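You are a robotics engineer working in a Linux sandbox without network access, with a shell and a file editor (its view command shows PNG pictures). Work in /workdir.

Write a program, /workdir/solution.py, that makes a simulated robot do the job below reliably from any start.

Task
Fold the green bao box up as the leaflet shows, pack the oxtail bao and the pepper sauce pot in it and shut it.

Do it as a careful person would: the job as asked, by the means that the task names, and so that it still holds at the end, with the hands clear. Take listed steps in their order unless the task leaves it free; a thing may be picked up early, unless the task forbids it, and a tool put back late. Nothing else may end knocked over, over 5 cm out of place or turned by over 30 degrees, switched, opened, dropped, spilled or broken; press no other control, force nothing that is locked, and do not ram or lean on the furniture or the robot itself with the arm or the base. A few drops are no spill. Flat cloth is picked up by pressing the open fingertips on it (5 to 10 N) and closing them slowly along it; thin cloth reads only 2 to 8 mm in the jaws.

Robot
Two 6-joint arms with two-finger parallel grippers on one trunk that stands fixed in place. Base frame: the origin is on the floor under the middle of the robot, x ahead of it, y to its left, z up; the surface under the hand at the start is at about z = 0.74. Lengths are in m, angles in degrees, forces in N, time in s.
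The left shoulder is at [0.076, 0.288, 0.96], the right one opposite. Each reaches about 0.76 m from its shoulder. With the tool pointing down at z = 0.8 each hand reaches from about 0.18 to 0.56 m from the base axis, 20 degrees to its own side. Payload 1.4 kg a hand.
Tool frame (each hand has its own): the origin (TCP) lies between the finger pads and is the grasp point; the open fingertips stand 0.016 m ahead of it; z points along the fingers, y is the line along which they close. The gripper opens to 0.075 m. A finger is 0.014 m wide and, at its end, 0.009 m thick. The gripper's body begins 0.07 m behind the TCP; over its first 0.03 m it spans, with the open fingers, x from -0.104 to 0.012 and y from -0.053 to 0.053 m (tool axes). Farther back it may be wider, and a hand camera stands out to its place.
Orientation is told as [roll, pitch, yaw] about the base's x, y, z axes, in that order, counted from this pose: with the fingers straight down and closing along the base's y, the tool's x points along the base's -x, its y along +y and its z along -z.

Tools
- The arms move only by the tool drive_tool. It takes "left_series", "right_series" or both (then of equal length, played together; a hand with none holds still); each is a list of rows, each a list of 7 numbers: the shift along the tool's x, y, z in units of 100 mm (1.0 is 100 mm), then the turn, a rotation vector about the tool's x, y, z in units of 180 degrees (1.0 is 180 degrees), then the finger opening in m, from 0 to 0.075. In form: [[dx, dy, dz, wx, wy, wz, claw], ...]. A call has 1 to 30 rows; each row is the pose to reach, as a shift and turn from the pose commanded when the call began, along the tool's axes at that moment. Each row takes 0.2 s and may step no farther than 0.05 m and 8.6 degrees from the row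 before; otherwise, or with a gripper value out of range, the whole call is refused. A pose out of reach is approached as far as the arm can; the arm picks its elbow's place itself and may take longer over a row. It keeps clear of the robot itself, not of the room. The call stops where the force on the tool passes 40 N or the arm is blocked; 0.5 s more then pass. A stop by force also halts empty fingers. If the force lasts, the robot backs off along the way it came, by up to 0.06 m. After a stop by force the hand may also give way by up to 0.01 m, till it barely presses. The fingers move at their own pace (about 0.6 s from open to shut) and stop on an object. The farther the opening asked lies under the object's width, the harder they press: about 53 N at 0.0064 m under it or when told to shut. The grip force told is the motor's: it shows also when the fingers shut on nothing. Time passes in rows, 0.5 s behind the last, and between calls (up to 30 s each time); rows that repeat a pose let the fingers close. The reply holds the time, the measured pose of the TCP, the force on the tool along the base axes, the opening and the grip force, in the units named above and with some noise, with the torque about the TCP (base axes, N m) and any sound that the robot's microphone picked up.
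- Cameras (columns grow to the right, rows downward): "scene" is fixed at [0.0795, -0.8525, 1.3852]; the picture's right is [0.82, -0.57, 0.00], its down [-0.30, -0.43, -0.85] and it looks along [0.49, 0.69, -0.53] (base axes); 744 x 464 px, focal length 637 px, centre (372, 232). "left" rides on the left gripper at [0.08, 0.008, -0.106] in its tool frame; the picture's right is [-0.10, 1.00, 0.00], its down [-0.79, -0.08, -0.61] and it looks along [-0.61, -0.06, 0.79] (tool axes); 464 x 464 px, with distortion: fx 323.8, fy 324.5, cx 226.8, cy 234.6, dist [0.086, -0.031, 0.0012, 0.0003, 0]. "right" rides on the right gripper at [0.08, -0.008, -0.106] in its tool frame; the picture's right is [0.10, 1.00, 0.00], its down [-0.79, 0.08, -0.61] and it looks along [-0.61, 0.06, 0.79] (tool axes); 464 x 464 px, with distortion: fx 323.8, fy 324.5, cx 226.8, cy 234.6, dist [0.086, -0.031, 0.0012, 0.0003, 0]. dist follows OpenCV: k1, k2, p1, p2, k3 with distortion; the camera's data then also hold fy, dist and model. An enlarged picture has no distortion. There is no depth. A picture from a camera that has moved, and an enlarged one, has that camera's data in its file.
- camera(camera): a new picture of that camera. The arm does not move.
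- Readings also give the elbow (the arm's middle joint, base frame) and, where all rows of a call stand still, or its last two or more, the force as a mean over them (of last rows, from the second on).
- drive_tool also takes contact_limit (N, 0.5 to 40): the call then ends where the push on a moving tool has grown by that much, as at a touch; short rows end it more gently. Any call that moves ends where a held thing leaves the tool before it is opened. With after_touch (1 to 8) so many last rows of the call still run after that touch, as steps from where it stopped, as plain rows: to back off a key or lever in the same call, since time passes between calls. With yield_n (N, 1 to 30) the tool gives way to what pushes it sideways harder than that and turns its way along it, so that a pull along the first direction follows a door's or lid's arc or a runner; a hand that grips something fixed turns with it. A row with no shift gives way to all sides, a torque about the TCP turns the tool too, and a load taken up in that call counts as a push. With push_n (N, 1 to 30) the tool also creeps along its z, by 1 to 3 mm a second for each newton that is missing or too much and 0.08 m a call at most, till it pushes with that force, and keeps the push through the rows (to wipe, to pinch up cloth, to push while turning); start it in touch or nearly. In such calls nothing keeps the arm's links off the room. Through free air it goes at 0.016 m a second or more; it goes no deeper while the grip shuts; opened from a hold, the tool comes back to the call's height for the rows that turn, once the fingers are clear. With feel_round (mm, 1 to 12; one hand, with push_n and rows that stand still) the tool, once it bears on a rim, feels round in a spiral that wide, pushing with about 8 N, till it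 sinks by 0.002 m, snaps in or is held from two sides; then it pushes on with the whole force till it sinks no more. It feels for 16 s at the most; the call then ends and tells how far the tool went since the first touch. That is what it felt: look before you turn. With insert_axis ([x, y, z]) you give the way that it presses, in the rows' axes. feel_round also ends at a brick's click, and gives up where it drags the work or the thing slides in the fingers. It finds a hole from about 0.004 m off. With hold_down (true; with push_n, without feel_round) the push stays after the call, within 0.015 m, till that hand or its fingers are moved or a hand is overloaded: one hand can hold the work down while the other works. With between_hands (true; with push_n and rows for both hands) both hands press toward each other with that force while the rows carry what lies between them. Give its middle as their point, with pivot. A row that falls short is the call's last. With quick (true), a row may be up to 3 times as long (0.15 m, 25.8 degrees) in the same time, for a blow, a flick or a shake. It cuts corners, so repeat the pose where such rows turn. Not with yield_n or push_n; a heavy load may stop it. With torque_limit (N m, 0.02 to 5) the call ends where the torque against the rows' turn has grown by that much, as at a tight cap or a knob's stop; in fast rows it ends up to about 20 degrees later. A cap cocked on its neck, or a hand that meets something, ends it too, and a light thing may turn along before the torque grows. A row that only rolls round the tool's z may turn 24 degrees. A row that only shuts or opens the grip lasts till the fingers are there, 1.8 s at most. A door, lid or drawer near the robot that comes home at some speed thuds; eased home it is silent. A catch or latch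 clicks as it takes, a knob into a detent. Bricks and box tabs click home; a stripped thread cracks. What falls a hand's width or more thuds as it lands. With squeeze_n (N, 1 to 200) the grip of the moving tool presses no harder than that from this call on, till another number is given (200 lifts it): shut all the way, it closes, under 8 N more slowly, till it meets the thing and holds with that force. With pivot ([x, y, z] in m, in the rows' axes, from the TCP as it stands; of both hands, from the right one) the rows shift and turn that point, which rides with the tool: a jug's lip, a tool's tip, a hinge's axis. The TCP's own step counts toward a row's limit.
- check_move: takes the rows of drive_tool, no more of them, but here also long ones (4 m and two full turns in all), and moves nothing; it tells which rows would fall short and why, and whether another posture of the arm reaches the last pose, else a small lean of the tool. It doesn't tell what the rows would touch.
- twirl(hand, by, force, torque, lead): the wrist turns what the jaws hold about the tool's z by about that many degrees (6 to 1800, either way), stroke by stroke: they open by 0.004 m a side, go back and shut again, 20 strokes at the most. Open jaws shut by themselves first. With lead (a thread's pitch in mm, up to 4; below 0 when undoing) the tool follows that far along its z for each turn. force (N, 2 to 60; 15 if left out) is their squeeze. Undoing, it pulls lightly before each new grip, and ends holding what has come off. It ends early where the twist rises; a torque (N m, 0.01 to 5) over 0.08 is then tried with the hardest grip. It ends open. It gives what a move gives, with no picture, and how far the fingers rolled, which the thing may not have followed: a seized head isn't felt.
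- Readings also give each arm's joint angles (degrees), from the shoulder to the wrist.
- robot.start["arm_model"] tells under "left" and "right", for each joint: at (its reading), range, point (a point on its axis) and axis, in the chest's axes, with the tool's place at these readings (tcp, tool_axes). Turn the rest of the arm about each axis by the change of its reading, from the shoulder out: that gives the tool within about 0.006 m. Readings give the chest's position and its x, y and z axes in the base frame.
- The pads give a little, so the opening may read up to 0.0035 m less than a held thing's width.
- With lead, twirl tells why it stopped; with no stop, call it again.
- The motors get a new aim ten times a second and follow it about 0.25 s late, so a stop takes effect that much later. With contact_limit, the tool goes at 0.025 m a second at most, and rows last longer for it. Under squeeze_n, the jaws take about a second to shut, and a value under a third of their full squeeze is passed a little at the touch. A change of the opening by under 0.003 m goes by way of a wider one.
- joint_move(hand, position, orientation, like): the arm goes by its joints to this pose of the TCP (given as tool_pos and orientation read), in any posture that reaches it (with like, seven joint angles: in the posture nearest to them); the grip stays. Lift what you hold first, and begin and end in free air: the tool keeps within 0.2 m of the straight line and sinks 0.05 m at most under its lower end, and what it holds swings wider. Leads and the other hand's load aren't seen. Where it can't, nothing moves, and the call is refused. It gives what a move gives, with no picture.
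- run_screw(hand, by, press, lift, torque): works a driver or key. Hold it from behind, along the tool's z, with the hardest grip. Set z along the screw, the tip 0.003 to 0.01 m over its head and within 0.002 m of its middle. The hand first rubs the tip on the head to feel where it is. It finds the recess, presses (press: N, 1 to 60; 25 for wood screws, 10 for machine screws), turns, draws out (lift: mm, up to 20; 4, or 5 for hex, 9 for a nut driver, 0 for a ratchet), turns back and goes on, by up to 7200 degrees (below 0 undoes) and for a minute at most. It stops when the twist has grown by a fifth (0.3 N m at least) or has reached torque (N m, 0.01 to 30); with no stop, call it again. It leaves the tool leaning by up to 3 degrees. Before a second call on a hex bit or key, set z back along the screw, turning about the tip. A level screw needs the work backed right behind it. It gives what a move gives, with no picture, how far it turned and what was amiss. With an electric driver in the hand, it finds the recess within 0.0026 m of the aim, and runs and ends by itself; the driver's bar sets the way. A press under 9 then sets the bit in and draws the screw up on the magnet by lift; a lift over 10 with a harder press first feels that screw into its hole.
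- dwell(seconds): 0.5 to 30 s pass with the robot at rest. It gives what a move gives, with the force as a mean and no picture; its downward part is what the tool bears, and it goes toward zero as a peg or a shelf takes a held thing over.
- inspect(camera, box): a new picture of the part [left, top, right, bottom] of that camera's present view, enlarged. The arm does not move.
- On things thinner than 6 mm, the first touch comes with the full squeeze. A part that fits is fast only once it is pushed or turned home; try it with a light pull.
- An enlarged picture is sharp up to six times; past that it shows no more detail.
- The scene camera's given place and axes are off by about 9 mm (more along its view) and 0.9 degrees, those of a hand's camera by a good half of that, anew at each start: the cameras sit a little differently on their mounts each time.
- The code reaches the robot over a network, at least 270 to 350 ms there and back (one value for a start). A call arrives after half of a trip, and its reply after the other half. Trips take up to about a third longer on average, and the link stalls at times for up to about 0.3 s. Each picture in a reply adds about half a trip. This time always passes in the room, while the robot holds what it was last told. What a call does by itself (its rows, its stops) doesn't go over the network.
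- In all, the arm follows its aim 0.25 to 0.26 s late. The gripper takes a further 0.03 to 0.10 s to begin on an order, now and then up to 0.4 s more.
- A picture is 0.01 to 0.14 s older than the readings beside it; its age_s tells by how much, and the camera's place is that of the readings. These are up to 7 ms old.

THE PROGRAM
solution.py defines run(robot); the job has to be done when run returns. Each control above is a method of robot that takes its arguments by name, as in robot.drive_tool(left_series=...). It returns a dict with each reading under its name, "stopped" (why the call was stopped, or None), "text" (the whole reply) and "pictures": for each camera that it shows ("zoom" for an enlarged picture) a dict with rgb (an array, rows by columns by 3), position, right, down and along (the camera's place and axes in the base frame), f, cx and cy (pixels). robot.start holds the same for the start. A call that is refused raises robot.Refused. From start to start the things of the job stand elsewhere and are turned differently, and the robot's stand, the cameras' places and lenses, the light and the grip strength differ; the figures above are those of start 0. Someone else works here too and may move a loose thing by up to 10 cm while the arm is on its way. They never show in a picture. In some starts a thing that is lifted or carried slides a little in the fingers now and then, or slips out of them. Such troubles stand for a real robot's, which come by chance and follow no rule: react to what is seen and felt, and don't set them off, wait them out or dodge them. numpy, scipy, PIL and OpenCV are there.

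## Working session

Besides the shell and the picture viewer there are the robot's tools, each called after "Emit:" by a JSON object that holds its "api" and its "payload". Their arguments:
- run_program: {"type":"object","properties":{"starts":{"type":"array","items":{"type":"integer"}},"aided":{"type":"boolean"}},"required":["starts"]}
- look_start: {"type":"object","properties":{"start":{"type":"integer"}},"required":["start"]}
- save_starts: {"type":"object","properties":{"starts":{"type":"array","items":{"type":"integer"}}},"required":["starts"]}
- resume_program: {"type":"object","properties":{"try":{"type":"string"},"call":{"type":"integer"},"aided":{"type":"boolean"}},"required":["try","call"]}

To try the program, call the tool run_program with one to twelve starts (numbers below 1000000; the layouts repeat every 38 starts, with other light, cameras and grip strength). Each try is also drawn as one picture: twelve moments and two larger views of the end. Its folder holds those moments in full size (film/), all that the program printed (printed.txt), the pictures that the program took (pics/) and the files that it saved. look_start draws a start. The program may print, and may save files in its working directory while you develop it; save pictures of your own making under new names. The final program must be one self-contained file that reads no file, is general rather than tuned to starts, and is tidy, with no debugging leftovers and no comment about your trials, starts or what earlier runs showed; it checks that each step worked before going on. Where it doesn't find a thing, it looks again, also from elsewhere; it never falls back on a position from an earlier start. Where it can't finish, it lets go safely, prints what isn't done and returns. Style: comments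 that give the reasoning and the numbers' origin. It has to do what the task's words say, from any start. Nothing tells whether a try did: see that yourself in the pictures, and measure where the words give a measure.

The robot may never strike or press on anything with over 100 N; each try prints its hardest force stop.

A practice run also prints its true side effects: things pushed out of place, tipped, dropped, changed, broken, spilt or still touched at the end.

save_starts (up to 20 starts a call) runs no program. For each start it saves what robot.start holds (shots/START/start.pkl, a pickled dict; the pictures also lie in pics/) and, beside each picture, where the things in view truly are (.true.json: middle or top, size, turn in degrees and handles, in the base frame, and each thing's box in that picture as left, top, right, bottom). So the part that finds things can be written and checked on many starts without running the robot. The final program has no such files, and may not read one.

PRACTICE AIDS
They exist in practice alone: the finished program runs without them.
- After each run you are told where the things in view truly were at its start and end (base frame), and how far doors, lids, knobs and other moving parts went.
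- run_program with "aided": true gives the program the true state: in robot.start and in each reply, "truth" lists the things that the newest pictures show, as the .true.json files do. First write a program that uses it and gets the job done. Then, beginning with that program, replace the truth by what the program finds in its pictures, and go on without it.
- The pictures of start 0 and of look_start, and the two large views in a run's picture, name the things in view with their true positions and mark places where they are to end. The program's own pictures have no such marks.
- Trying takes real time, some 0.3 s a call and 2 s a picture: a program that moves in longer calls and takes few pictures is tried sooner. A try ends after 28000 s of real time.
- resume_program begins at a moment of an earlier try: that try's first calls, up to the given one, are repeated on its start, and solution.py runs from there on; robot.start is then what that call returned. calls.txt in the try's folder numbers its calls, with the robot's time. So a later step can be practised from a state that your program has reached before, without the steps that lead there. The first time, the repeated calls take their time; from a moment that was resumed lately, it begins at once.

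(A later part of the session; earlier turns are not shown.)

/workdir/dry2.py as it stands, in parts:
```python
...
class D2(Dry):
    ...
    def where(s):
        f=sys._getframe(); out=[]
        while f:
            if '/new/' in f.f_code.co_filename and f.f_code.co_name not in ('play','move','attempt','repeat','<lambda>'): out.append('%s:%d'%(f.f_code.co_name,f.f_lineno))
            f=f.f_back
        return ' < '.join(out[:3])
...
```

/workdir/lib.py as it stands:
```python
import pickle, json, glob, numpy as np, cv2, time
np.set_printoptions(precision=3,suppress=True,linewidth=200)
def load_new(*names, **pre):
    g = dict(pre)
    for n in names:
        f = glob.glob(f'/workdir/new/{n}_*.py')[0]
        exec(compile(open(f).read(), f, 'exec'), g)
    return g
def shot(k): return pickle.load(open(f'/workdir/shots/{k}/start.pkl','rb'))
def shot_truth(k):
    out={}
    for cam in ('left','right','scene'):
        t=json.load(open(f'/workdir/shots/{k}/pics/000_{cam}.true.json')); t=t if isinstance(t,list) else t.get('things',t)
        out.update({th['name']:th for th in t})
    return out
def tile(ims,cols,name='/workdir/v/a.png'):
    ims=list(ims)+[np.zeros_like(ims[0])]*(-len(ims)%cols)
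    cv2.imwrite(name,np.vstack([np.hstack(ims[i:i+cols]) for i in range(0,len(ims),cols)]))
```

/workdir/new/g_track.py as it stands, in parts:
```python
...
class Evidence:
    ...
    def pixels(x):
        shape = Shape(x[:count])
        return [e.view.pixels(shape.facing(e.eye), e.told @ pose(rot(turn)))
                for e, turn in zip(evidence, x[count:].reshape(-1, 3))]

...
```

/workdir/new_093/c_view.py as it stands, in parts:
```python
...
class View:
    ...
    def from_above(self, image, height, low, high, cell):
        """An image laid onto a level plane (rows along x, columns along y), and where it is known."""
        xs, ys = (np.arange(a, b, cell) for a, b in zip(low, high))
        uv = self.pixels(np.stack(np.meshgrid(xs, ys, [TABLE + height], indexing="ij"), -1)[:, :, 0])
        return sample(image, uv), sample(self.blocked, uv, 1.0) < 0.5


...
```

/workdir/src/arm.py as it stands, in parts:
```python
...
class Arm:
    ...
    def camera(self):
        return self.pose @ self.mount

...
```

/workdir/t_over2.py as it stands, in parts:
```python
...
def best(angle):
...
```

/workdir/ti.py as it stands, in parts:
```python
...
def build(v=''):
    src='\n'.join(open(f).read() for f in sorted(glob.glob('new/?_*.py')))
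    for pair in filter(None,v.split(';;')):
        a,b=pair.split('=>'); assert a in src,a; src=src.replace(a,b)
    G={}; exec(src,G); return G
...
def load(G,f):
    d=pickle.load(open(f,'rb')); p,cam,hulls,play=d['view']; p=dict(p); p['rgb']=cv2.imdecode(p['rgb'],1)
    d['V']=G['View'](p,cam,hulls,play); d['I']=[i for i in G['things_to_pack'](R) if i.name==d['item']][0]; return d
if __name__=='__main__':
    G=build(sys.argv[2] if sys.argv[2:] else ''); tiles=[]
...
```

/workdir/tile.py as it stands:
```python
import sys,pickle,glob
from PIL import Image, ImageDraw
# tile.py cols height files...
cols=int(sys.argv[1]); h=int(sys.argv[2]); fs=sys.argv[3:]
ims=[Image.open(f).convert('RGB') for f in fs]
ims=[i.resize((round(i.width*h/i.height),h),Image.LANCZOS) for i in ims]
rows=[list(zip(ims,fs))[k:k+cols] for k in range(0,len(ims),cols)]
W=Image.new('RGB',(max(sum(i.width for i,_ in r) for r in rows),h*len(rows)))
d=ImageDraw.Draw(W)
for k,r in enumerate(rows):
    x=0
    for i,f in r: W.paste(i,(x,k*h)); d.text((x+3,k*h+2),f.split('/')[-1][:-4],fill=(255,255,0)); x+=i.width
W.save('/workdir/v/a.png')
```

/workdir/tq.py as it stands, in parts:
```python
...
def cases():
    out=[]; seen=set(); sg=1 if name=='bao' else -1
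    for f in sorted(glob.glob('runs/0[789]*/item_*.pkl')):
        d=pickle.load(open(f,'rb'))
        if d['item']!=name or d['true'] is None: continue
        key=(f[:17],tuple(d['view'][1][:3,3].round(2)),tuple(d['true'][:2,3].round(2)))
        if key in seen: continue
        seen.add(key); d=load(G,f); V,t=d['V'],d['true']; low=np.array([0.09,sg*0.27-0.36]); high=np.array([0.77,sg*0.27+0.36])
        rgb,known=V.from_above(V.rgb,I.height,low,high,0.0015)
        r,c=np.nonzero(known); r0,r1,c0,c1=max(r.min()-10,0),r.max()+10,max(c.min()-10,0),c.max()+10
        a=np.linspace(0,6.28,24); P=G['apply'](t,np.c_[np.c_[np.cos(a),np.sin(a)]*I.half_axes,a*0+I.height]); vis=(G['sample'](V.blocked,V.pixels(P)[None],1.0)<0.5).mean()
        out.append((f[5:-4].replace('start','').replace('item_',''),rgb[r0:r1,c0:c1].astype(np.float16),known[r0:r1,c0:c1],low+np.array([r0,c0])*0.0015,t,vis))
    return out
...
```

View /workdir/v/a.png

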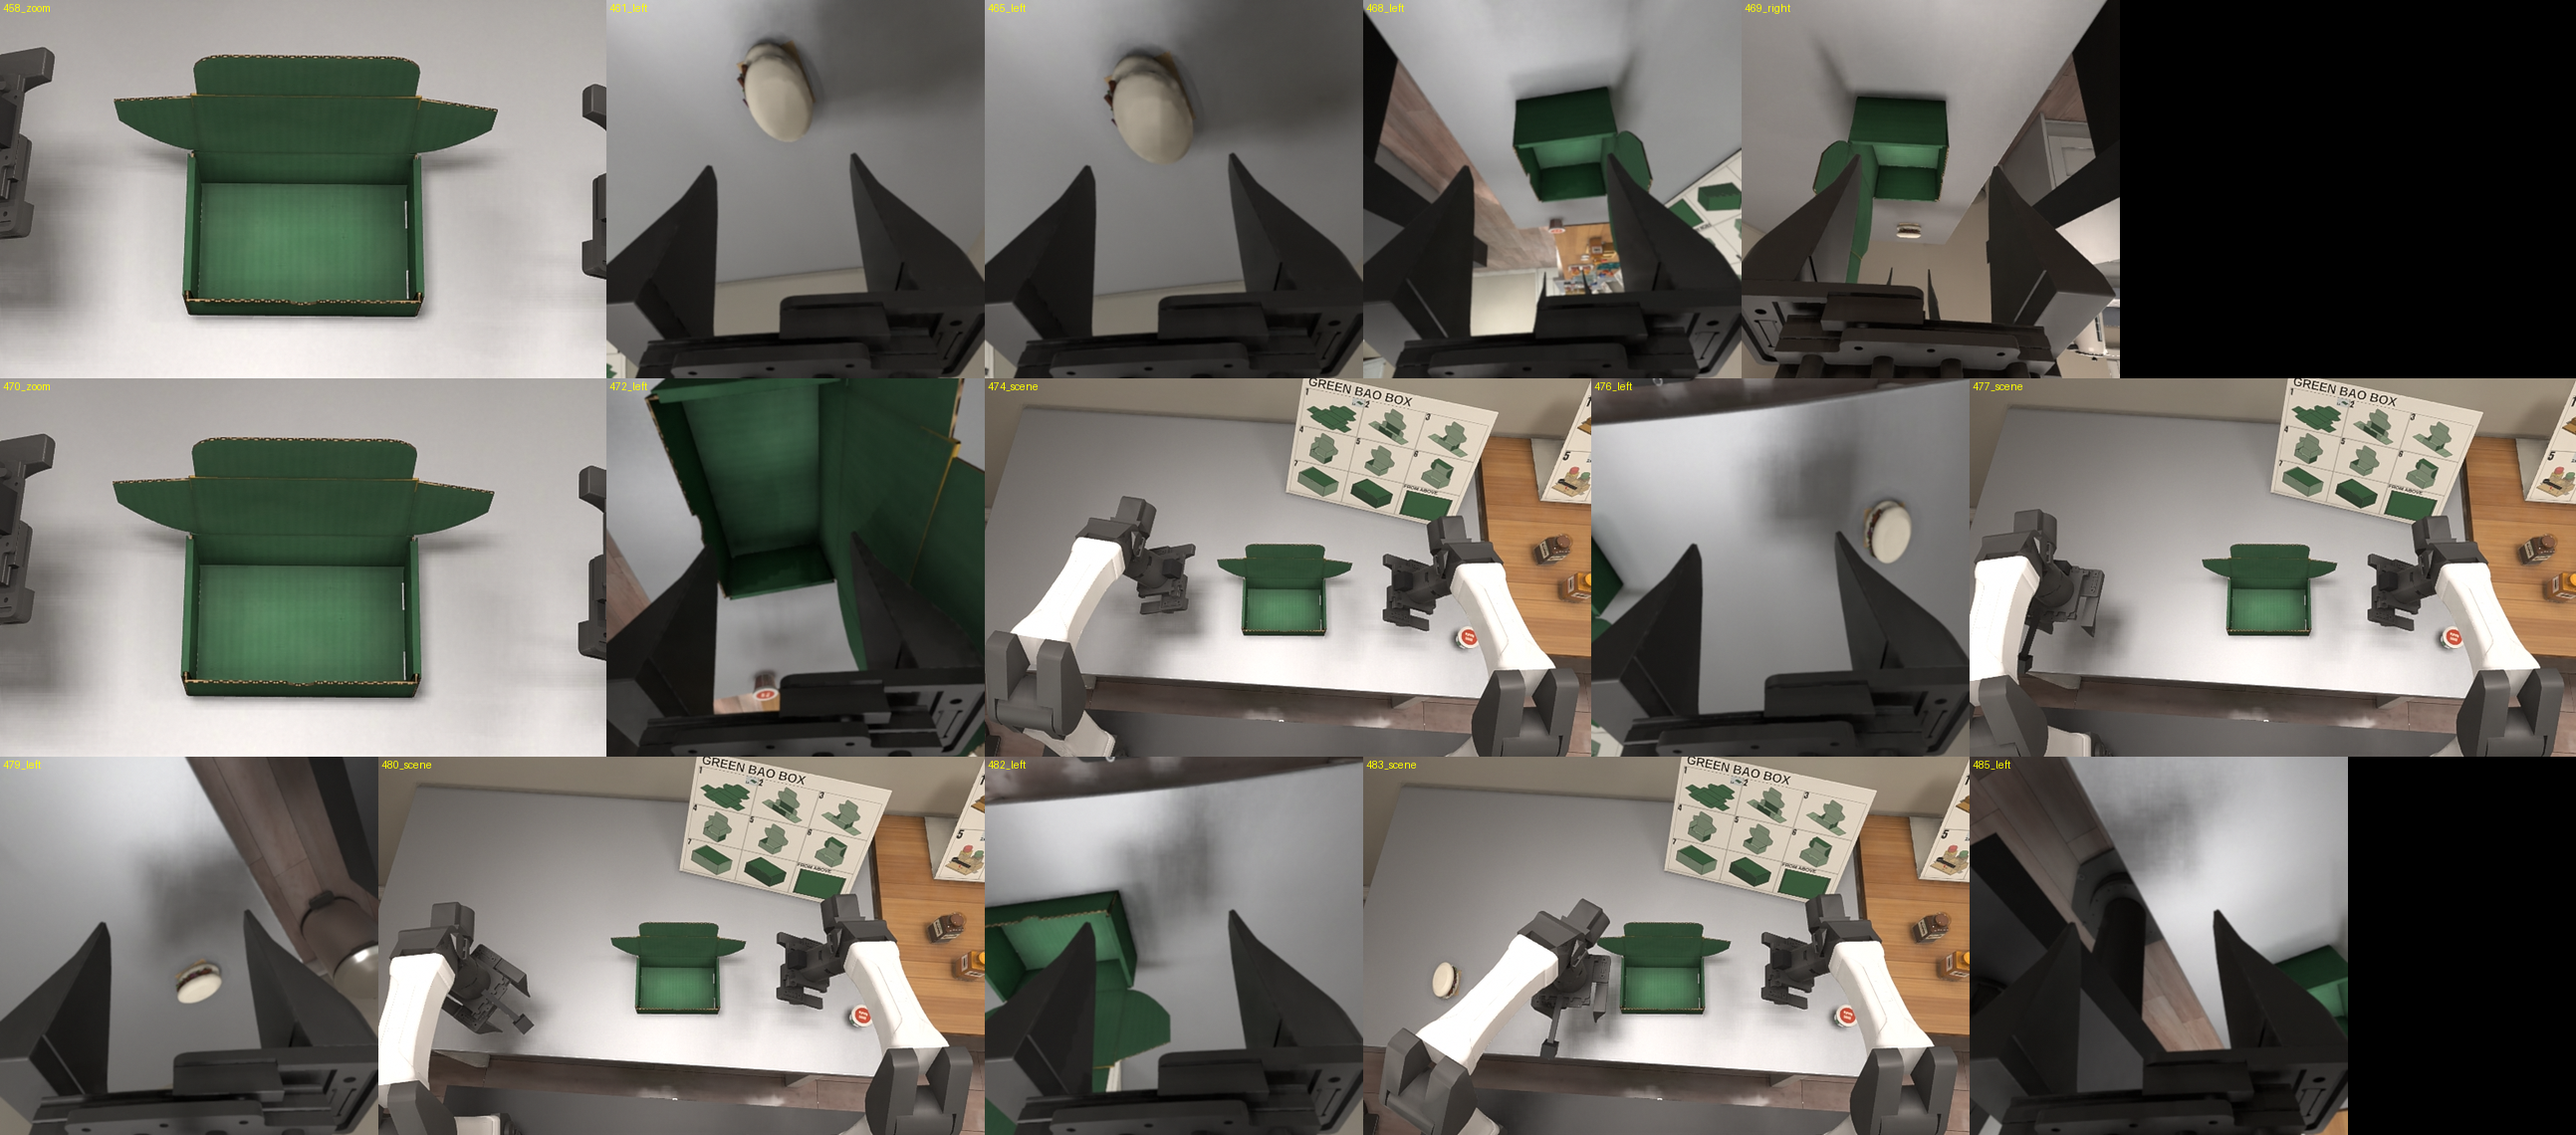

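```bash
cd /workdir; cat > mkset.py <<'E'
from ti import *
import json
from multiprocessing import Pool
G=build(); cv2.setNumThreads(1)
def one(f):
    d=pickle.load(open(f,'rb'))
    if d['item']!='bao': return None
    d=load(G,f); v=d['V']; t=d['true']; low,high=np.array([0.09,-0.11]),np.array([0.77,0.66])
    im,known=v.from_above(v.rgb,0.032,low,high,0.0015)
    mask=None
    if t is not None:
        P=G['apply'](t,G['corners']((-.046,.046),(-.031,.031),(0,0.043)))
        m=np.zeros(v.blocked.shape,np.uint8); cv2.fillConvexPoly(m,cv2.convexHull(v.pixels(P).astype(np.int32)),1)
        mask=v.from_above(m,0.032,low,high,0.0015)[0]>0.3
    return dict(f=f[5:-4].replace('start','').replace('item_',''),im=np.clip(im,0,255).round().astype(np.uint8),known=known,true=t,mask=mask,h=v.camera[2,3]-0.74,z=d.get('z'),low=d['low'],high=d['high'])
if __name__=='__main__':
    fs=sorted(glob.glob('runs/0[789]*/item_*.pkl'))
    with Pool(2) as p: R=[r for r in p.map(one,fs,8) if r]
    print(len(fs),len(R),sum(r['true'] is not None for r in R)); pickle.dump(R,open('baoset.pkl','wb'))
E
time python3 mkset.py; cat runs/094_start36/pics/465_left.json | head -c 900; ls -la baoset.pkl
```

```text
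1278 616 614
{"position": [0.2741, 0.5465, 0.9115], "right": [0.3309, 0.9428, 0.0401], "down": [0.505, -0.2128, 0.8366], "along": [0.7973, -0.2566, -0.5465], "f": 323.8, "cx": 226.8, "cy": 234.6, "fy": 324.5, "dist": [0.086, -0.031, 0.0012, 0.0003, 0], "model": "radial", "age_s": 0.028}-rw-r--r-- 1 agent agent 718614910 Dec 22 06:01 baoset.pkl
real	0m18.262s
user	0m27.484s
sys	0m5.505s
```

```bash
cd /workdir; cd runs/094_start36/pics; python3 /workdir/tile.py 6 300 048_scene.png 052_left.png 055_left.png 059_left.png 074_left.png 077_left.png 081_left.png 084_left.png 088_left.png 099_left.png 488_left.png 491_left.png 494_left.png 514_left.png 527_left.png 532_zoom.png 547_left.png 550_left.png 553_left.png 555_zoom.png
```

```text
(no output)
```

View /workdir/v/a.png

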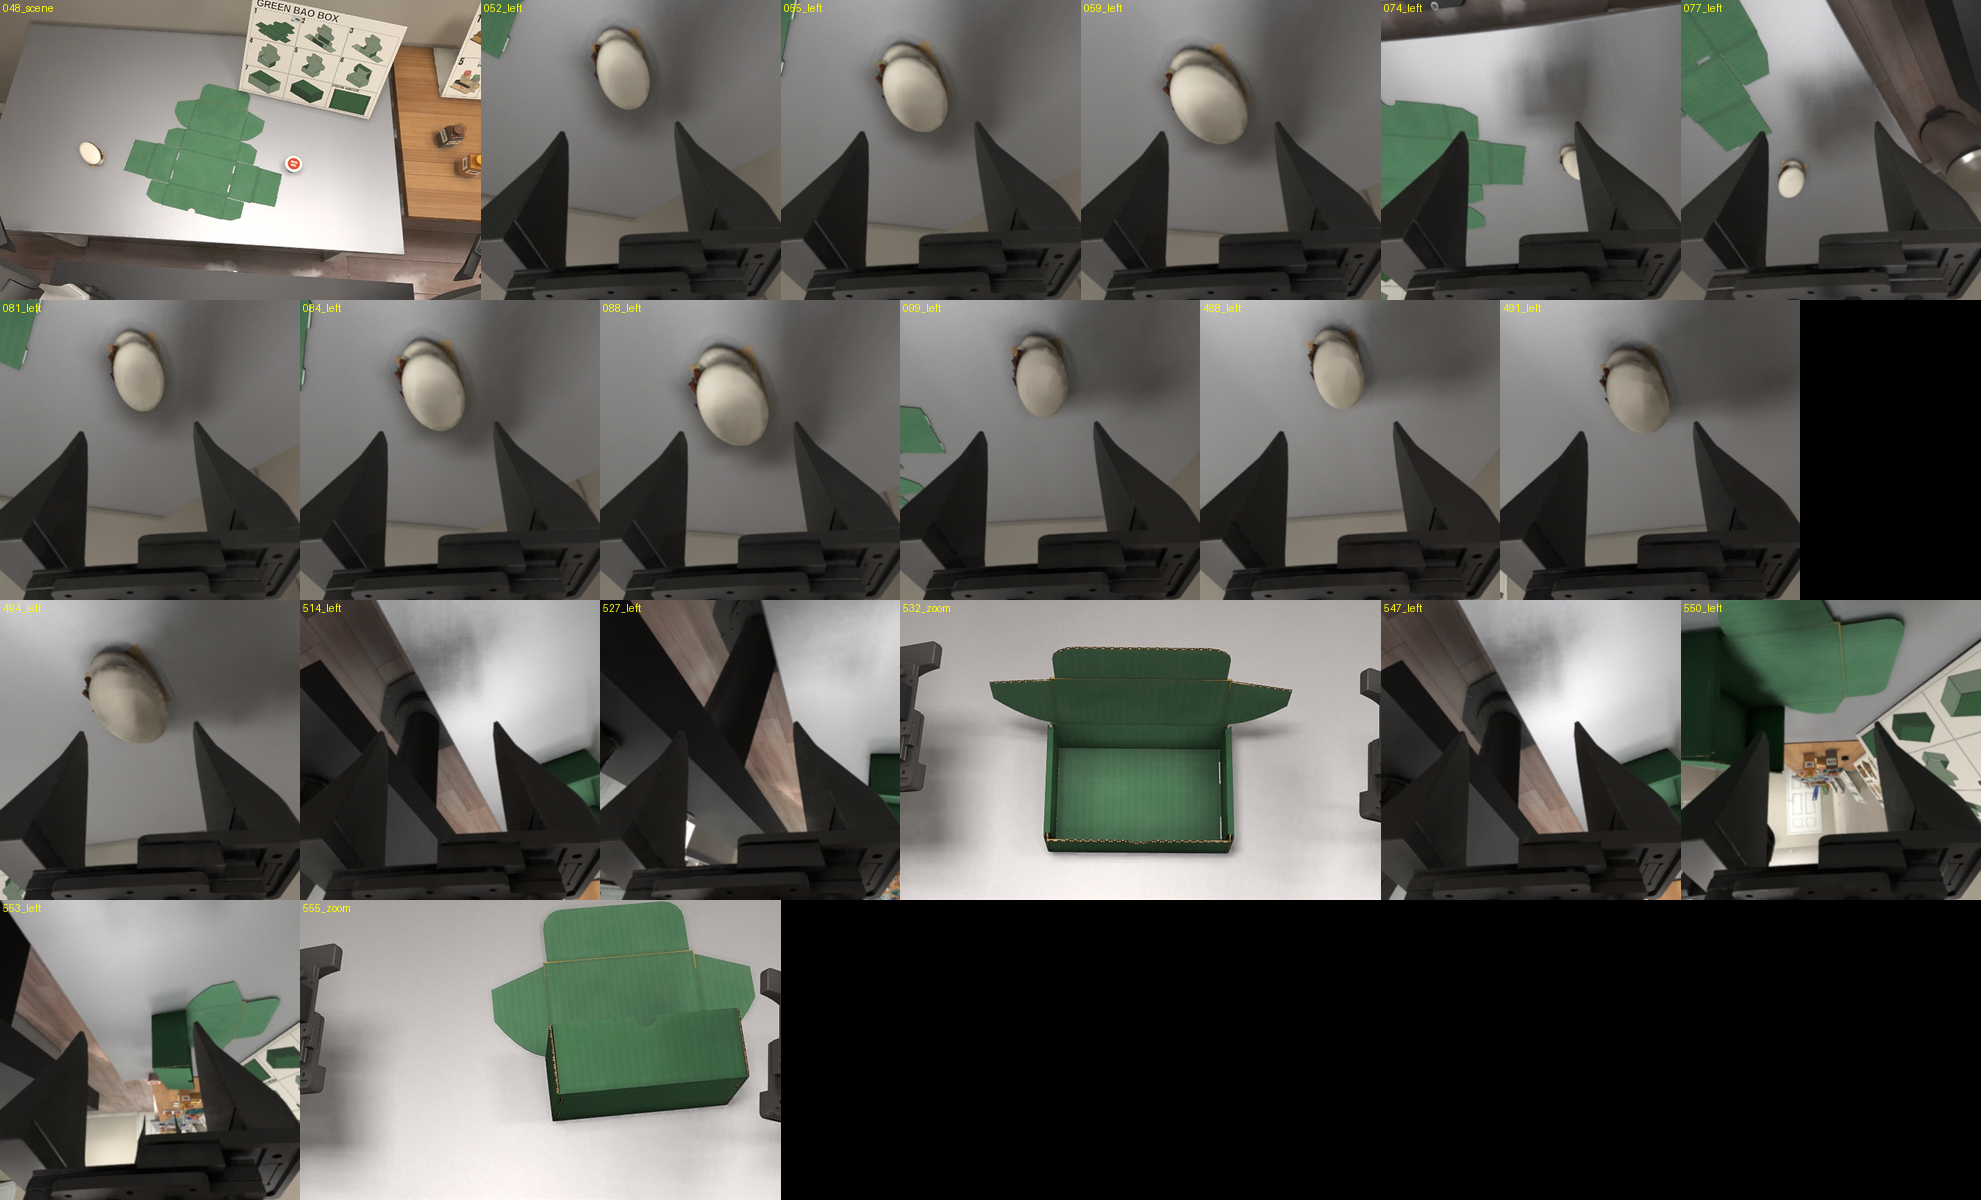

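```bash
cd /workdir; cat > mkset2.py <<'E'
# add pictures of unaided runs (told camera), and shrink the set
from ti import *
import json
G=build(); R=pickle.load(open('baoset.pkl','rb')); low,high=np.array([0.09,-0.11]),np.array([0.77,0.66])
def fingers(cam):
    pass
for n in '052 055 059 077 081 084 088 099 461 465 476 479 488 491 494'.split():
    f='runs/094_start36/pics/%s_left'%n; p=json.load(open(f+'.json')); p['rgb']=cv2.imread(f+'.png')[...,::-1]
    v=G['View'](p,G['told_camera'](p)); v.blocked|=G['grown'](cv2.morphologyEx((v.light<45).astype(np.uint8),cv2.MORPH_OPEN,np.ones((9,9)))>0,6); v.blocked[330:]=True
    im,known=v.from_above(v.rgb,0.032,low,high,0.0015)
    w=cv2.GaussianBlur(np.clip(np.log(im+15)@np.array([.7,.3,-1],np.float32),-.1,.2)*known*(im[...,1]<im[...,0]+3)*(im[...,1]>0.88*im[...,0]),(0,0),9); w[:100]=0;w[300:]=0; r,c=np.unravel_index(w.argmax(),w.shape)
    t=G['pose'](None,np.r_[low+np.array([r,c])*0.0015,0.74]); m=np.zeros(known.shape,np.uint8); cv2.circle(m,(int(c),int(r)),36,1,-1)
    R.append(dict(f='36/'+n,im=np.clip(im,0,255).round().astype(np.uint8),known=known,true=t,mask=m>0,h=v.camera[2,3]-0.74,z=None,rough=True,cam=v.camera))
cams={}
for d in R:
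    if 'cam' not in d:
        a,b=d['f'].split('/'); a=a.split('_'); d['cam']=pickle.load(open('runs/%s_start%s/item_%s.pkl'%(a[0],a[1],b),'rb'))['view'][1]
    d['im']=cv2.imencode('.png',d['im']*d['known'][...,None])[1]; d['known']=np.packbits(d['known']); d['mask']=None if d['mask'] is None else np.packbits(d['mask'])
pickle.dump([d for d in R if d['true'] is not None],open('baoset2.pkl','wb'))
E
python3 mkset2.py; rm baoset.pkl; cat > tb.py <<'E'
import pickle,sys,cv2,numpy as np,time
from multiprocessing import Pool
cv2.setNumThreads(1)
S=pickle.load(open('baoset2.pkl','rb')); LOW=np.array([0.09,-0.11]); cell=0.0015
def grown(mask,p): return cv2.dilate(mask.astype(np.uint8),np.ones((2*p+1,)*2,np.uint8))>0
def get(k):
    d=S[k]; im=cv2.imdecode(d['im'],1).astype(np.float32); sh=im.shape[:2]; un=lambda b: np.unpackbits(b)[:sh[0]*sh[1]].reshape(sh)>0
    return im,un(d['known']),un(d['mask'])
TINT=np.array((0.7,0.3,-1),np.float32)
def old(im,known,turns,cam=None,mid=None):
    logs=np.log(im+15)
    def slope(image,blur,wide,faint):
        rows,columns=np.gradient(cv2.GaussianBlur(image,(0,0),blur)-cv2.GaussianBlur(image,(0,0),wide))
        return (rows+1j*columns)/np.sqrt(rows**2+columns**2+faint**2)*~grown(~known,3)
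    tint,light=0.4*slope(logs@TINT,1.3,6,0.008),0.6*slope(logs.mean(2),0.8,3,0.01)**2
    maps=[cv2.GaussianBlur(p.astype(np.float32),(0,0),0.8) for z in (tint,light) for p in (z.real,z.imag)]
    circle=np.exp(1j*np.linspace(0,2*np.pi,96,endpoint=False)); long,short=np.array((0.039,0.023))/cell; best=(-1,)
    for turn in turns:
        turned=np.exp(1j*np.radians(turn)); rim=(long*circle.real+1j*short*circle.imag)*turned
        inward=-np.exp(1j*np.angle(short*circle.real+1j*long*circle.imag))*turned
        cells,score=tuple(np.round([rim.real+30,rim.imag+30]).astype(int)),0
        for image,wanted in zip(maps,(inward.real,inward.imag,(inward**2).real,(inward**2).imag)):
            kernel=np.zeros((61,61),np.float32); np.add.at(kernel,cells,wanted/len(rim)); score=score+cv2.filter2D(image,-1,kernel,borderType=cv2.BORDER_CONSTANT)
        _,top,_,(c,r)=cv2.minMaxLoc(score)
        if top>best[0]: best=top,r,c,turn
    return best
def one(a):
    k,name,kw=a; F=V[name]; im,known,mask=get(k); d=S[k]; t=d['true']; r,c=np.round((t[:2,3]-LOW)/cell).astype(int); r0,c0=max(r-70,0),max(c-70,0)
    vis=known[mask].mean() if mask.any() else 0
    s=F(im[r0:r+70,c0:c+70],known[r0:r+70,c0:c+70],np.arange(0,180,4),d['cam'],t[:3,3],**kw) if vis>0.3 else (np.nan,0,0,0)
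    e=np.r_[(LOW+(np.array(s[1:3])+[r0,c0])*cell-t[:2,3])*1000,0 if d.get('rough') else (s[3]-np.degrees(np.arctan2(t[1,0],t[0,0]))+90)%180-90]
    o=(np.nan,0,0,0)
    if FALSE and k%FALSE==0 or FALSE and k in HARD:
        kn=known&~mask; rr,cc=np.nonzero(kn); a,b=rr.min(),cc.min(); sl=slice(a,rr.max()+1),slice(b,cc.max()+1)
        o=F(im[sl],kn[sl],np.arange(0,180,15),d['cam'],np.r_[LOW+np.array([rr.mean(),cc.mean()])*cell,.74],**kw); o=(o[0],o[1]+a,o[2]+b,o[3])
    return np.r_[s[0],vis,e,o,s[1]+r0,s[2]+c0,s[3]]
V={'old':old}; FALSE=3; HARD=set()
def test(name,ks=None,**kw):
    t0=time.time(); ks=np.arange(len(S)) if ks is None else np.array(ks)
    with Pool(2) as p: R=np.array(p.map(one,[(k,name,kw) for k in ks],4))
    s,vis,E,o=R[:,0],R[:,1],R[:,2:5],R[:,5]; good=(np.abs(E[:,:2]).max(1)<14)&(vis>0.93); close=np.array([S[k]['h']<0.3 and not S[k].get('rough') for k in ks])
    print('==',name,kw,'%.0fs'%(time.time()-t0),'n',good.sum(),'true pct',np.percentile(s[good],[0,2,10,50]).round(2),'false pct',np.nanpercentile(o,[50,90,98,100]).round(2) if FALSE else '')
    print('  low',[(int(ks[k]),round(s[k],2)) for k in np.argsort(np.where(good,s,9))[:10]])
    if FALSE: print('  high',[(int(ks[k]),round(o[k],2)) for k in np.argsort(-np.nan_to_num(o))[:8]])
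    print('  wrong',[(int(ks[k]),round(s[k],2)) for k in np.flatnonzero(~good&(vis>0.93))][:14],'err',np.abs(E[good&close]).mean(0).round(1),np.percentile(np.abs(E[good&close]),98,axis=0).round(1))
    print('  36:',s[[S[k].get('rough',False) for k in ks]].round(2))
    return dict(zip(ks,R))
def show(R,ks,false=False,cols=12):
    tiles=[]
    for k in ks:
        im,known,mask=get(k); r,c,turn=R[k][6:9] if false else R[k][9:12]; r,c=int(r),int(c)
        p=cv2.copyMakeBorder(im,50,50,50,50,0)[r:r+100,c:c+100]; p=cv2.resize(p,None,fx=1.6,fy=1.6).astype(np.uint8)[...,::-1].copy()
        z=(26*np.cos(np.linspace(0,6.28,20))+15.3j*np.sin(np.linspace(0,6.28,20)))*np.exp(1j*np.radians(turn))*1.6+80+80j
        for q in z: cv2.circle(p,(int(q.imag),int(q.real)),1,(255,0,255),-1)
        cv2.putText(p,'%d %.2f'%(k,R[k][5 if false else 0]),(2,12),0,0.45,(0,255,255),1); tiles.append(p)
    while len(tiles)%cols: tiles.append(tiles[0]*0)
    return np.vstack([np.hstack(tiles[k:k+cols]) for k in range(0,len(tiles),cols)])
def worst(R,n=24):
    ks=np.array(list(R)); A=np.array(list(R.values()))
    return ks[np.argsort(np.where(A[:,1]>0.93,A[:,0],9))[:n]],ks[np.argsort(-np.nan_to_num(A[:,5]))[:n]]
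if __name__=='__main__':
    R=test('old'); pickle.dump(R,open('tb_old.pkl','wb')); lo,hi=worst(R)
    cv2.imwrite('v/a.png',np.vstack([show(R,lo),show(R,hi[:12],True),show(R,range(len(S)-15,len(S)))]))
E
time python3 tb.py
```

```text
== old {} 96s n 553 true pct [0.31 0.42 0.49 0.57] false pct [0.28 0.34 0.4  0.44]
  low [(390, np.float64(0.31)), (538, np.float64(0.34)), (528, np.float64(0.35)), (560, np.float64(0.36)), (628, np.float64(0.39)), (623, np.float64(0.39)), (61, np.float64(0.39)), (339, np.float64(0.4)), (342, np.float64(0.4)), (555, np.float64(0.4))]
  high [(315, np.float64(0.44)), (183, np.float64(0.43)), (177, np.float64(0.41)), (105, np.float64(0.41)), (312, np.float64(0.4)), (186, np.float64(0.4)), (357, np.float64(0.4)), (363, np.float64(0.39))]
  wrong [(338, np.float64(0.47)), (414, np.float64(0.3)), (432, np.float64(0.4)), (434, np.float64(0.42)), (436, np.float64(0.41)), (438, np.float64(0.42)), (503, np.float64(0.26)), (553, np.float64(0.45)), (617, np.float64(0.32))] err [3.2 3.3 9.7] [ 9.5  8.6 19.6]
  36: [0.6  0.58 0.53 0.32 0.63 0.6  0.6  0.56 0.47 0.39 0.51 0.6  0.54 0.41
 0.39]
real	1m36.465s
user	3m9.207s
sys	0m0.769s
```

View /workdir/v/a.png

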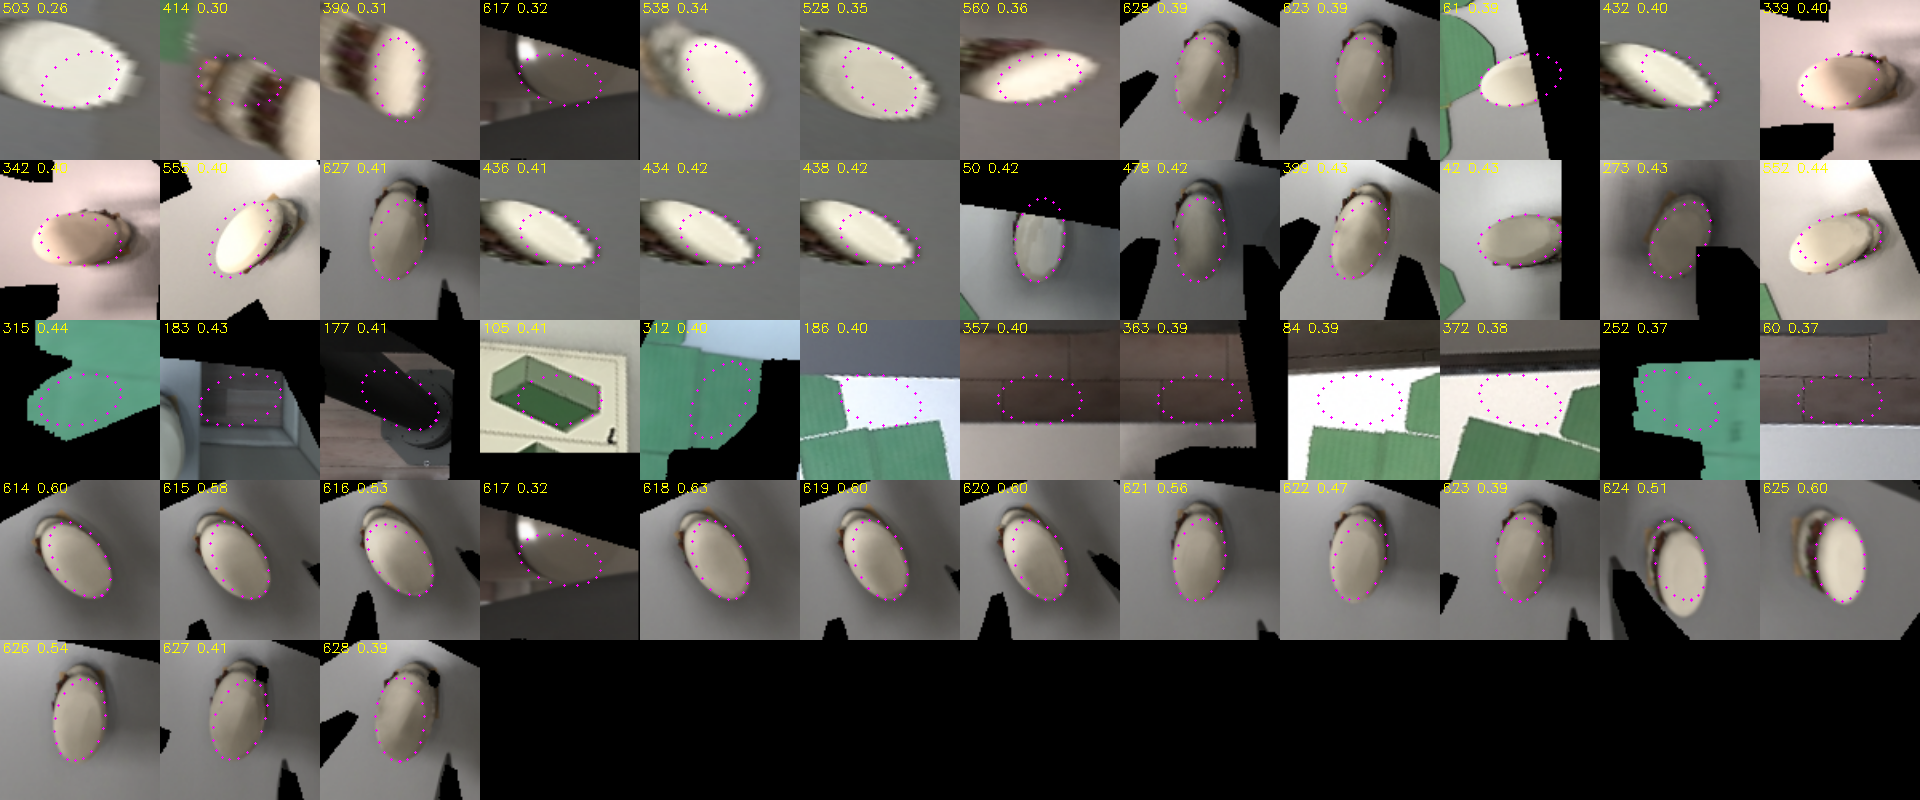

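```bash
cd /workdir; cat > tb2.py <<'E'
import tb
from tb import *
def new(im,known,turns,cam,mid,ax=(0.040,0.025,0.011),wt=0.3,wl=0.45,wr=0.25,blur=0.8,w0=0.03,ring=9,joint=0,sat=1):
    logs=np.log(im+15); tint=logs@TINT
    def slope(image,blur,wide,faint):
        rows,columns=np.gradient(cv2.GaussianBlur(image,(0,0),blur)-cv2.GaussianBlur(image,(0,0),wide))
        return (rows+1j*columns)/np.sqrt(rows**2+columns**2+faint**2)*~grown(~known,3)
    t,l=slope(tint,1.3,6,0.008),slope(logs.mean(2),0.8,3,0.01)**2
    if joint: l=l+t**2*joint*(1-np.abs(l))
    r,g,b=cv2.split(im); card=g-np.maximum(r,b)>0.09*g+2
    plain=known&~card
    warm=np.clip((cv2.GaussianBlur(tint,(0,0),1.5)-(np.median(tint[plain]) if plain.any() else 0)-w0)/0.04,0,1)
    if sat: warm=np.maximum(warm,im.min(2)>225)
    warm=(warm*plain).astype(np.float32)
    maps=[cv2.GaussianBlur(p.astype(np.float32),(0,0),blur) for z in (wt*t,wl*l) for p in (z.real,z.imag)]
    circle=np.exp(1j*np.linspace(0,2*np.pi,96,endpoint=False)); best=(-1,)
    d=(mid+[0,0,0.032]-cam[:3,3]); d=np.clip(d[:2]/d[2],-3,3)
    for turn in turns:
        c,s=np.cos(np.radians(turn)),np.sin(np.radians(turn)); A=np.array([[c*ax[0],-s*ax[1],d[0]*ax[2]],[s*ax[0],c*ax[1],d[1]*ax[2]]])/cell
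        L=np.linalg.cholesky(A@A.T); u=np.array([circle.real,circle.imag]); rim=L@u; n=-np.linalg.solve(L.T,u); n/=np.linalg.norm(n,axis=0); inward=n[0]+1j*n[1]
        N=50; score=0
        def conv(image,*parts):
            kernel=np.zeros((2*N+1,2*N+1),np.float32)
            for P,w in parts: np.add.at(kernel,tuple(np.clip(np.round(P+N),0,2*N).astype(int)),w/96)
            return cv2.filter2D(image,-1,kernel,borderType=cv2.BORDER_CONSTANT)
        for image,wanted in zip(maps,(inward.real,inward.imag,(inward**2).real,(inward**2).imag)): score=score+conv(image,(rim,wanted))
        if wr: score=score+wr*conv(warm,(rim*0.8,0.5),(rim*0.4,0.5),(rim-ring*n,-1.0))
        _,top,_,(c,r)=cv2.minMaxLoc(score)
        if top>best[0]: best=top,r,c,turn
    return best
V['new']=new
O=pickle.load(open('tb_old.pkl','rb')); lo,hi=worst(O,40)
KS=sorted(set(lo)|set(range(0,614,9))|set(range(614,629))-{617}); KS=[k for k in KS if k!=617]
if __name__=='__main__':
    tb.FALSE=0
    test('old',KS)
    for ax in ((0.039,0.023,0.011),(0.040,0.025,0.011),(0.042,0.026,0.011),(0.041,0.025,0.008),(0.041,0.025,0.014)): test('new',KS,ax=ax,wt=0.4,wl=0.6,wr=0)
E
time python3 tb2.py 2>&1 | sed 's/np.float64//g'
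```

```text
== old {} 13s n 100 true pct [0.31 0.35 0.41 0.54] false pct 
  low [(390, (0.31)), (538, (0.34)), (528, (0.35)), (560, (0.36)), (628, (0.39)), (623, (0.39)), (61, (0.39)), (339, (0.4)), (342, (0.4)), (555, (0.4))]
  wrong [(414, (0.3)), (432, (0.4)), (434, (0.42)), (436, (0.41)), (438, (0.42)), (503, (0.26)), (553, (0.45))] err [ 3.4  3.5 10. ] [ 9.9  8.4 24.5]
  36: [0.6  0.58 0.53 0.63 0.6  0.6  0.56 0.47 0.39 0.51 0.6  0.54 0.41 0.39]
== new {'ax': (0.039, 0.023, 0.011), 'wt': 0.4, 'wl': 0.6, 'wr': 0} 22s n 104 true pct [0.32 0.38 0.43 0.53] false pct 
  low [(503, (0.32)), (560, (0.36)), (61, (0.38)), (538, (0.38)), (623, (0.38)), (555, (0.4)), (628, (0.4)), (339, (0.41)), (342, (0.41)), (50, (0.42))]
  wrong [(390, (0.42)), (414, (0.42)), (553, (0.46))] err [3.3 3.2 8.2] [ 9.   8.  21.1]
  36: [0.6  0.58 0.55 0.62 0.58 0.6  0.55 0.48 0.38 0.52 0.58 0.55 0.42 0.4 ]
== new {'ax': (0.04, 0.025, 0.011), 'wt': 0.4, 'wl': 0.6, 'wr': 0} 33s n 101 true pct [0.32 0.39 0.45 0.55] false pct 
  low [(503, (0.32)), (61, (0.34)), (560, (0.39)), (538, (0.41)), (528, (0.42)), (438, (0.43)), (273, (0.43)), (50, (0.43)), (339, (0.44)), (436, (0.44))]
  wrong [(342, (0.49)), (390, (0.38)), (414, (0.37)), (432, (0.43)), (434, (0.43)), (553, (0.5))] err [3.4 3.6 4.5] [12.4 10.6 15.6]
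  36: [0.61 0.6  0.58 0.64 0.61 0.61 0.55 0.54 0.46 0.58 0.66 0.55 0.48 0.46]
== new {'ax': (0.042, 0.026, 0.011), 'wt': 0.4, 'wl': 0.6, 'wr': 0} 38s n 104 true pct [0.32 0.36 0.45 0.58] false pct 
  low [(61, (0.32)), (503, (0.34)), (414, (0.36)), (390, (0.37)), (50, (0.41)), (528, (0.41)), (538, (0.42)), (53, (0.42)), (436, (0.43)), (438, (0.44))]
  wrong [(339, (0.51)), (560, (0.38)), (594, (0.59))] err [4.7 4.2 3.3] [12.5 12.9 13.1]
  36: [0.65 0.63 0.61 0.66 0.63 0.65 0.58 0.56 0.49 0.59 0.73 0.58 0.51 0.47]
== new {'ax': (0.041, 0.025, 0.008), 'wt': 0.4, 'wl': 0.6, 'wr': 0} 26s n 102 true pct [0.31 0.39 0.44 0.55] false pct 
  low [(503, (0.31)), (61, (0.34)), (560, (0.39)), (538, (0.39)), (528, (0.4)), (50, (0.42)), (432, (0.43)), (434, (0.44)), (339, (0.44)), (438, (0.44))]
  wrong [(342, (0.51)), (353, (0.5)), (390, (0.34)), (414, (0.33)), (553, (0.5))] err [3.6 3.4 3.5] [11.1 12.  15.3]
  36: [0.6  0.6  0.58 0.63 0.6  0.6  0.55 0.54 0.46 0.59 0.65 0.55 0.48 0.46]
== new {'ax': (0.041, 0.025, 0.014), 'wt': 0.4, 'wl': 0.6, 'wr': 0} 27s n 102 true pct [0.34 0.43 0.47 0.57] false pct 
  low [(61, (0.34)), (50, (0.42)), (538, (0.43)), (528, (0.44)), (53, (0.44)), (478, (0.44)), (623, (0.45)), (378, (0.45)), (436, (0.45)), (273, (0.46))]
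  wrong [(339, (0.49)), (390, (0.34)), (414, (0.34)), (503, (0.36)), (560, (0.42))] err [4.4 3.9 3.1] [13.1 12.5  9.3]
  36: [0.61 0.61 0.59 0.63 0.61 0.62 0.55 0.52 0.45 0.6  0.72 0.55 0.47 0.49]
real	2m39.611s
user	4m52.897s
sys	0m1.987s
```

```bash
cd /workdir; cat > tb3.py <<'E'
from tb2 import *
def errs(R):
    out=[]
    for k,r in R.items():
        d=S[k]
        if d.get('rough') or r[1]<0.93 or np.abs(r[2:4]).max()>16 or d['h']>0.3: continue
        v=d['true'][:3,3]+[0,0,.032]-d['cam'][:3,3]; u=v[:2]/np.linalg.norm(v[:2]); e=r[2:4]; T=d['true'][:2,:2]
        out.append([np.linalg.norm(v[:2])/-v[2],e@u,e@[-u[1],u[0]],*(T.T@e)])
    o=np.array(out); print('  cot,along,across,own x,own y: mean',o.mean(0).round(1),'sd',o.std(0).round(1),'slope',np.polyfit(o[:,0],o[:,1],1).round(1))
if __name__=='__main__':
    errs(O)
    tb.FALSE=10**6; tb.HARD=set(hi[:20])|set(range(0,614,27)); KS2=sorted(set(KS)|tb.HARD)
    R=test('new',KS2,ax=(0.041,0.0255,0.012),wt=0.25,wl=0.45,wr=0.3,joint=0.7); errs(R); lo,hi=worst(R)
    cv2.imwrite('v/a.png',np.vstack([show(R,lo),show(R,hi[:12],True)]))
E
time python3 tb3.py 2>&1 | sed 's/np.float64//g'
```

```text
  cot,along,across,own x,own y: mean [0.8 0.2 1.2 0.1 2.1] sd [0.2 4.  3.8 4.2 3.2] slope [-5.2  4.5]
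== new {'ax': (0.041, 0.0255, 0.012), 'wt': 0.25, 'wl': 0.45, 'wr': 0.3, 'joint': 0.7} 55s n 115 true pct [0.43 0.49 0.56 0.71] false pct [0.31 0.41 0.52 0.58]
  low [(61, (0.43)), (414, (0.49)), (390, (0.49)), (50, (0.5)), (144, (0.51)), (528, (0.52)), (538, (0.54)), (436, (0.54)), (438, (0.55)), (434, (0.55))]
  high [(186, (0.58)), (183, (0.51)), (372, (0.46)), (600, (0.44)), (351, (0.41)), (471, (0.41)), (357, (0.4)), (84, (0.4))]
  wrong [(339, (0.63)), (353, (0.59)), (503, (0.28)), (553, (0.66)), (560, (0.47))] err [4.1 4.  3.8] [11.4 11.6 13.8]
  36: [0.74 0.72 0.69 0.75 0.74 0.73 0.72 0.7  0.67 0.74 0.75 0.73 0.69 0.66]
  cot,along,across,own x,own y: mean [ 0.9 -5.1  0.5 -1.3  0.9] sd [0.2 4.5 2.8 6.6 2.8] slope [-2.6 -2.9]
real	0m55.757s
user	1m46.883s
sys	0m0.633s
```

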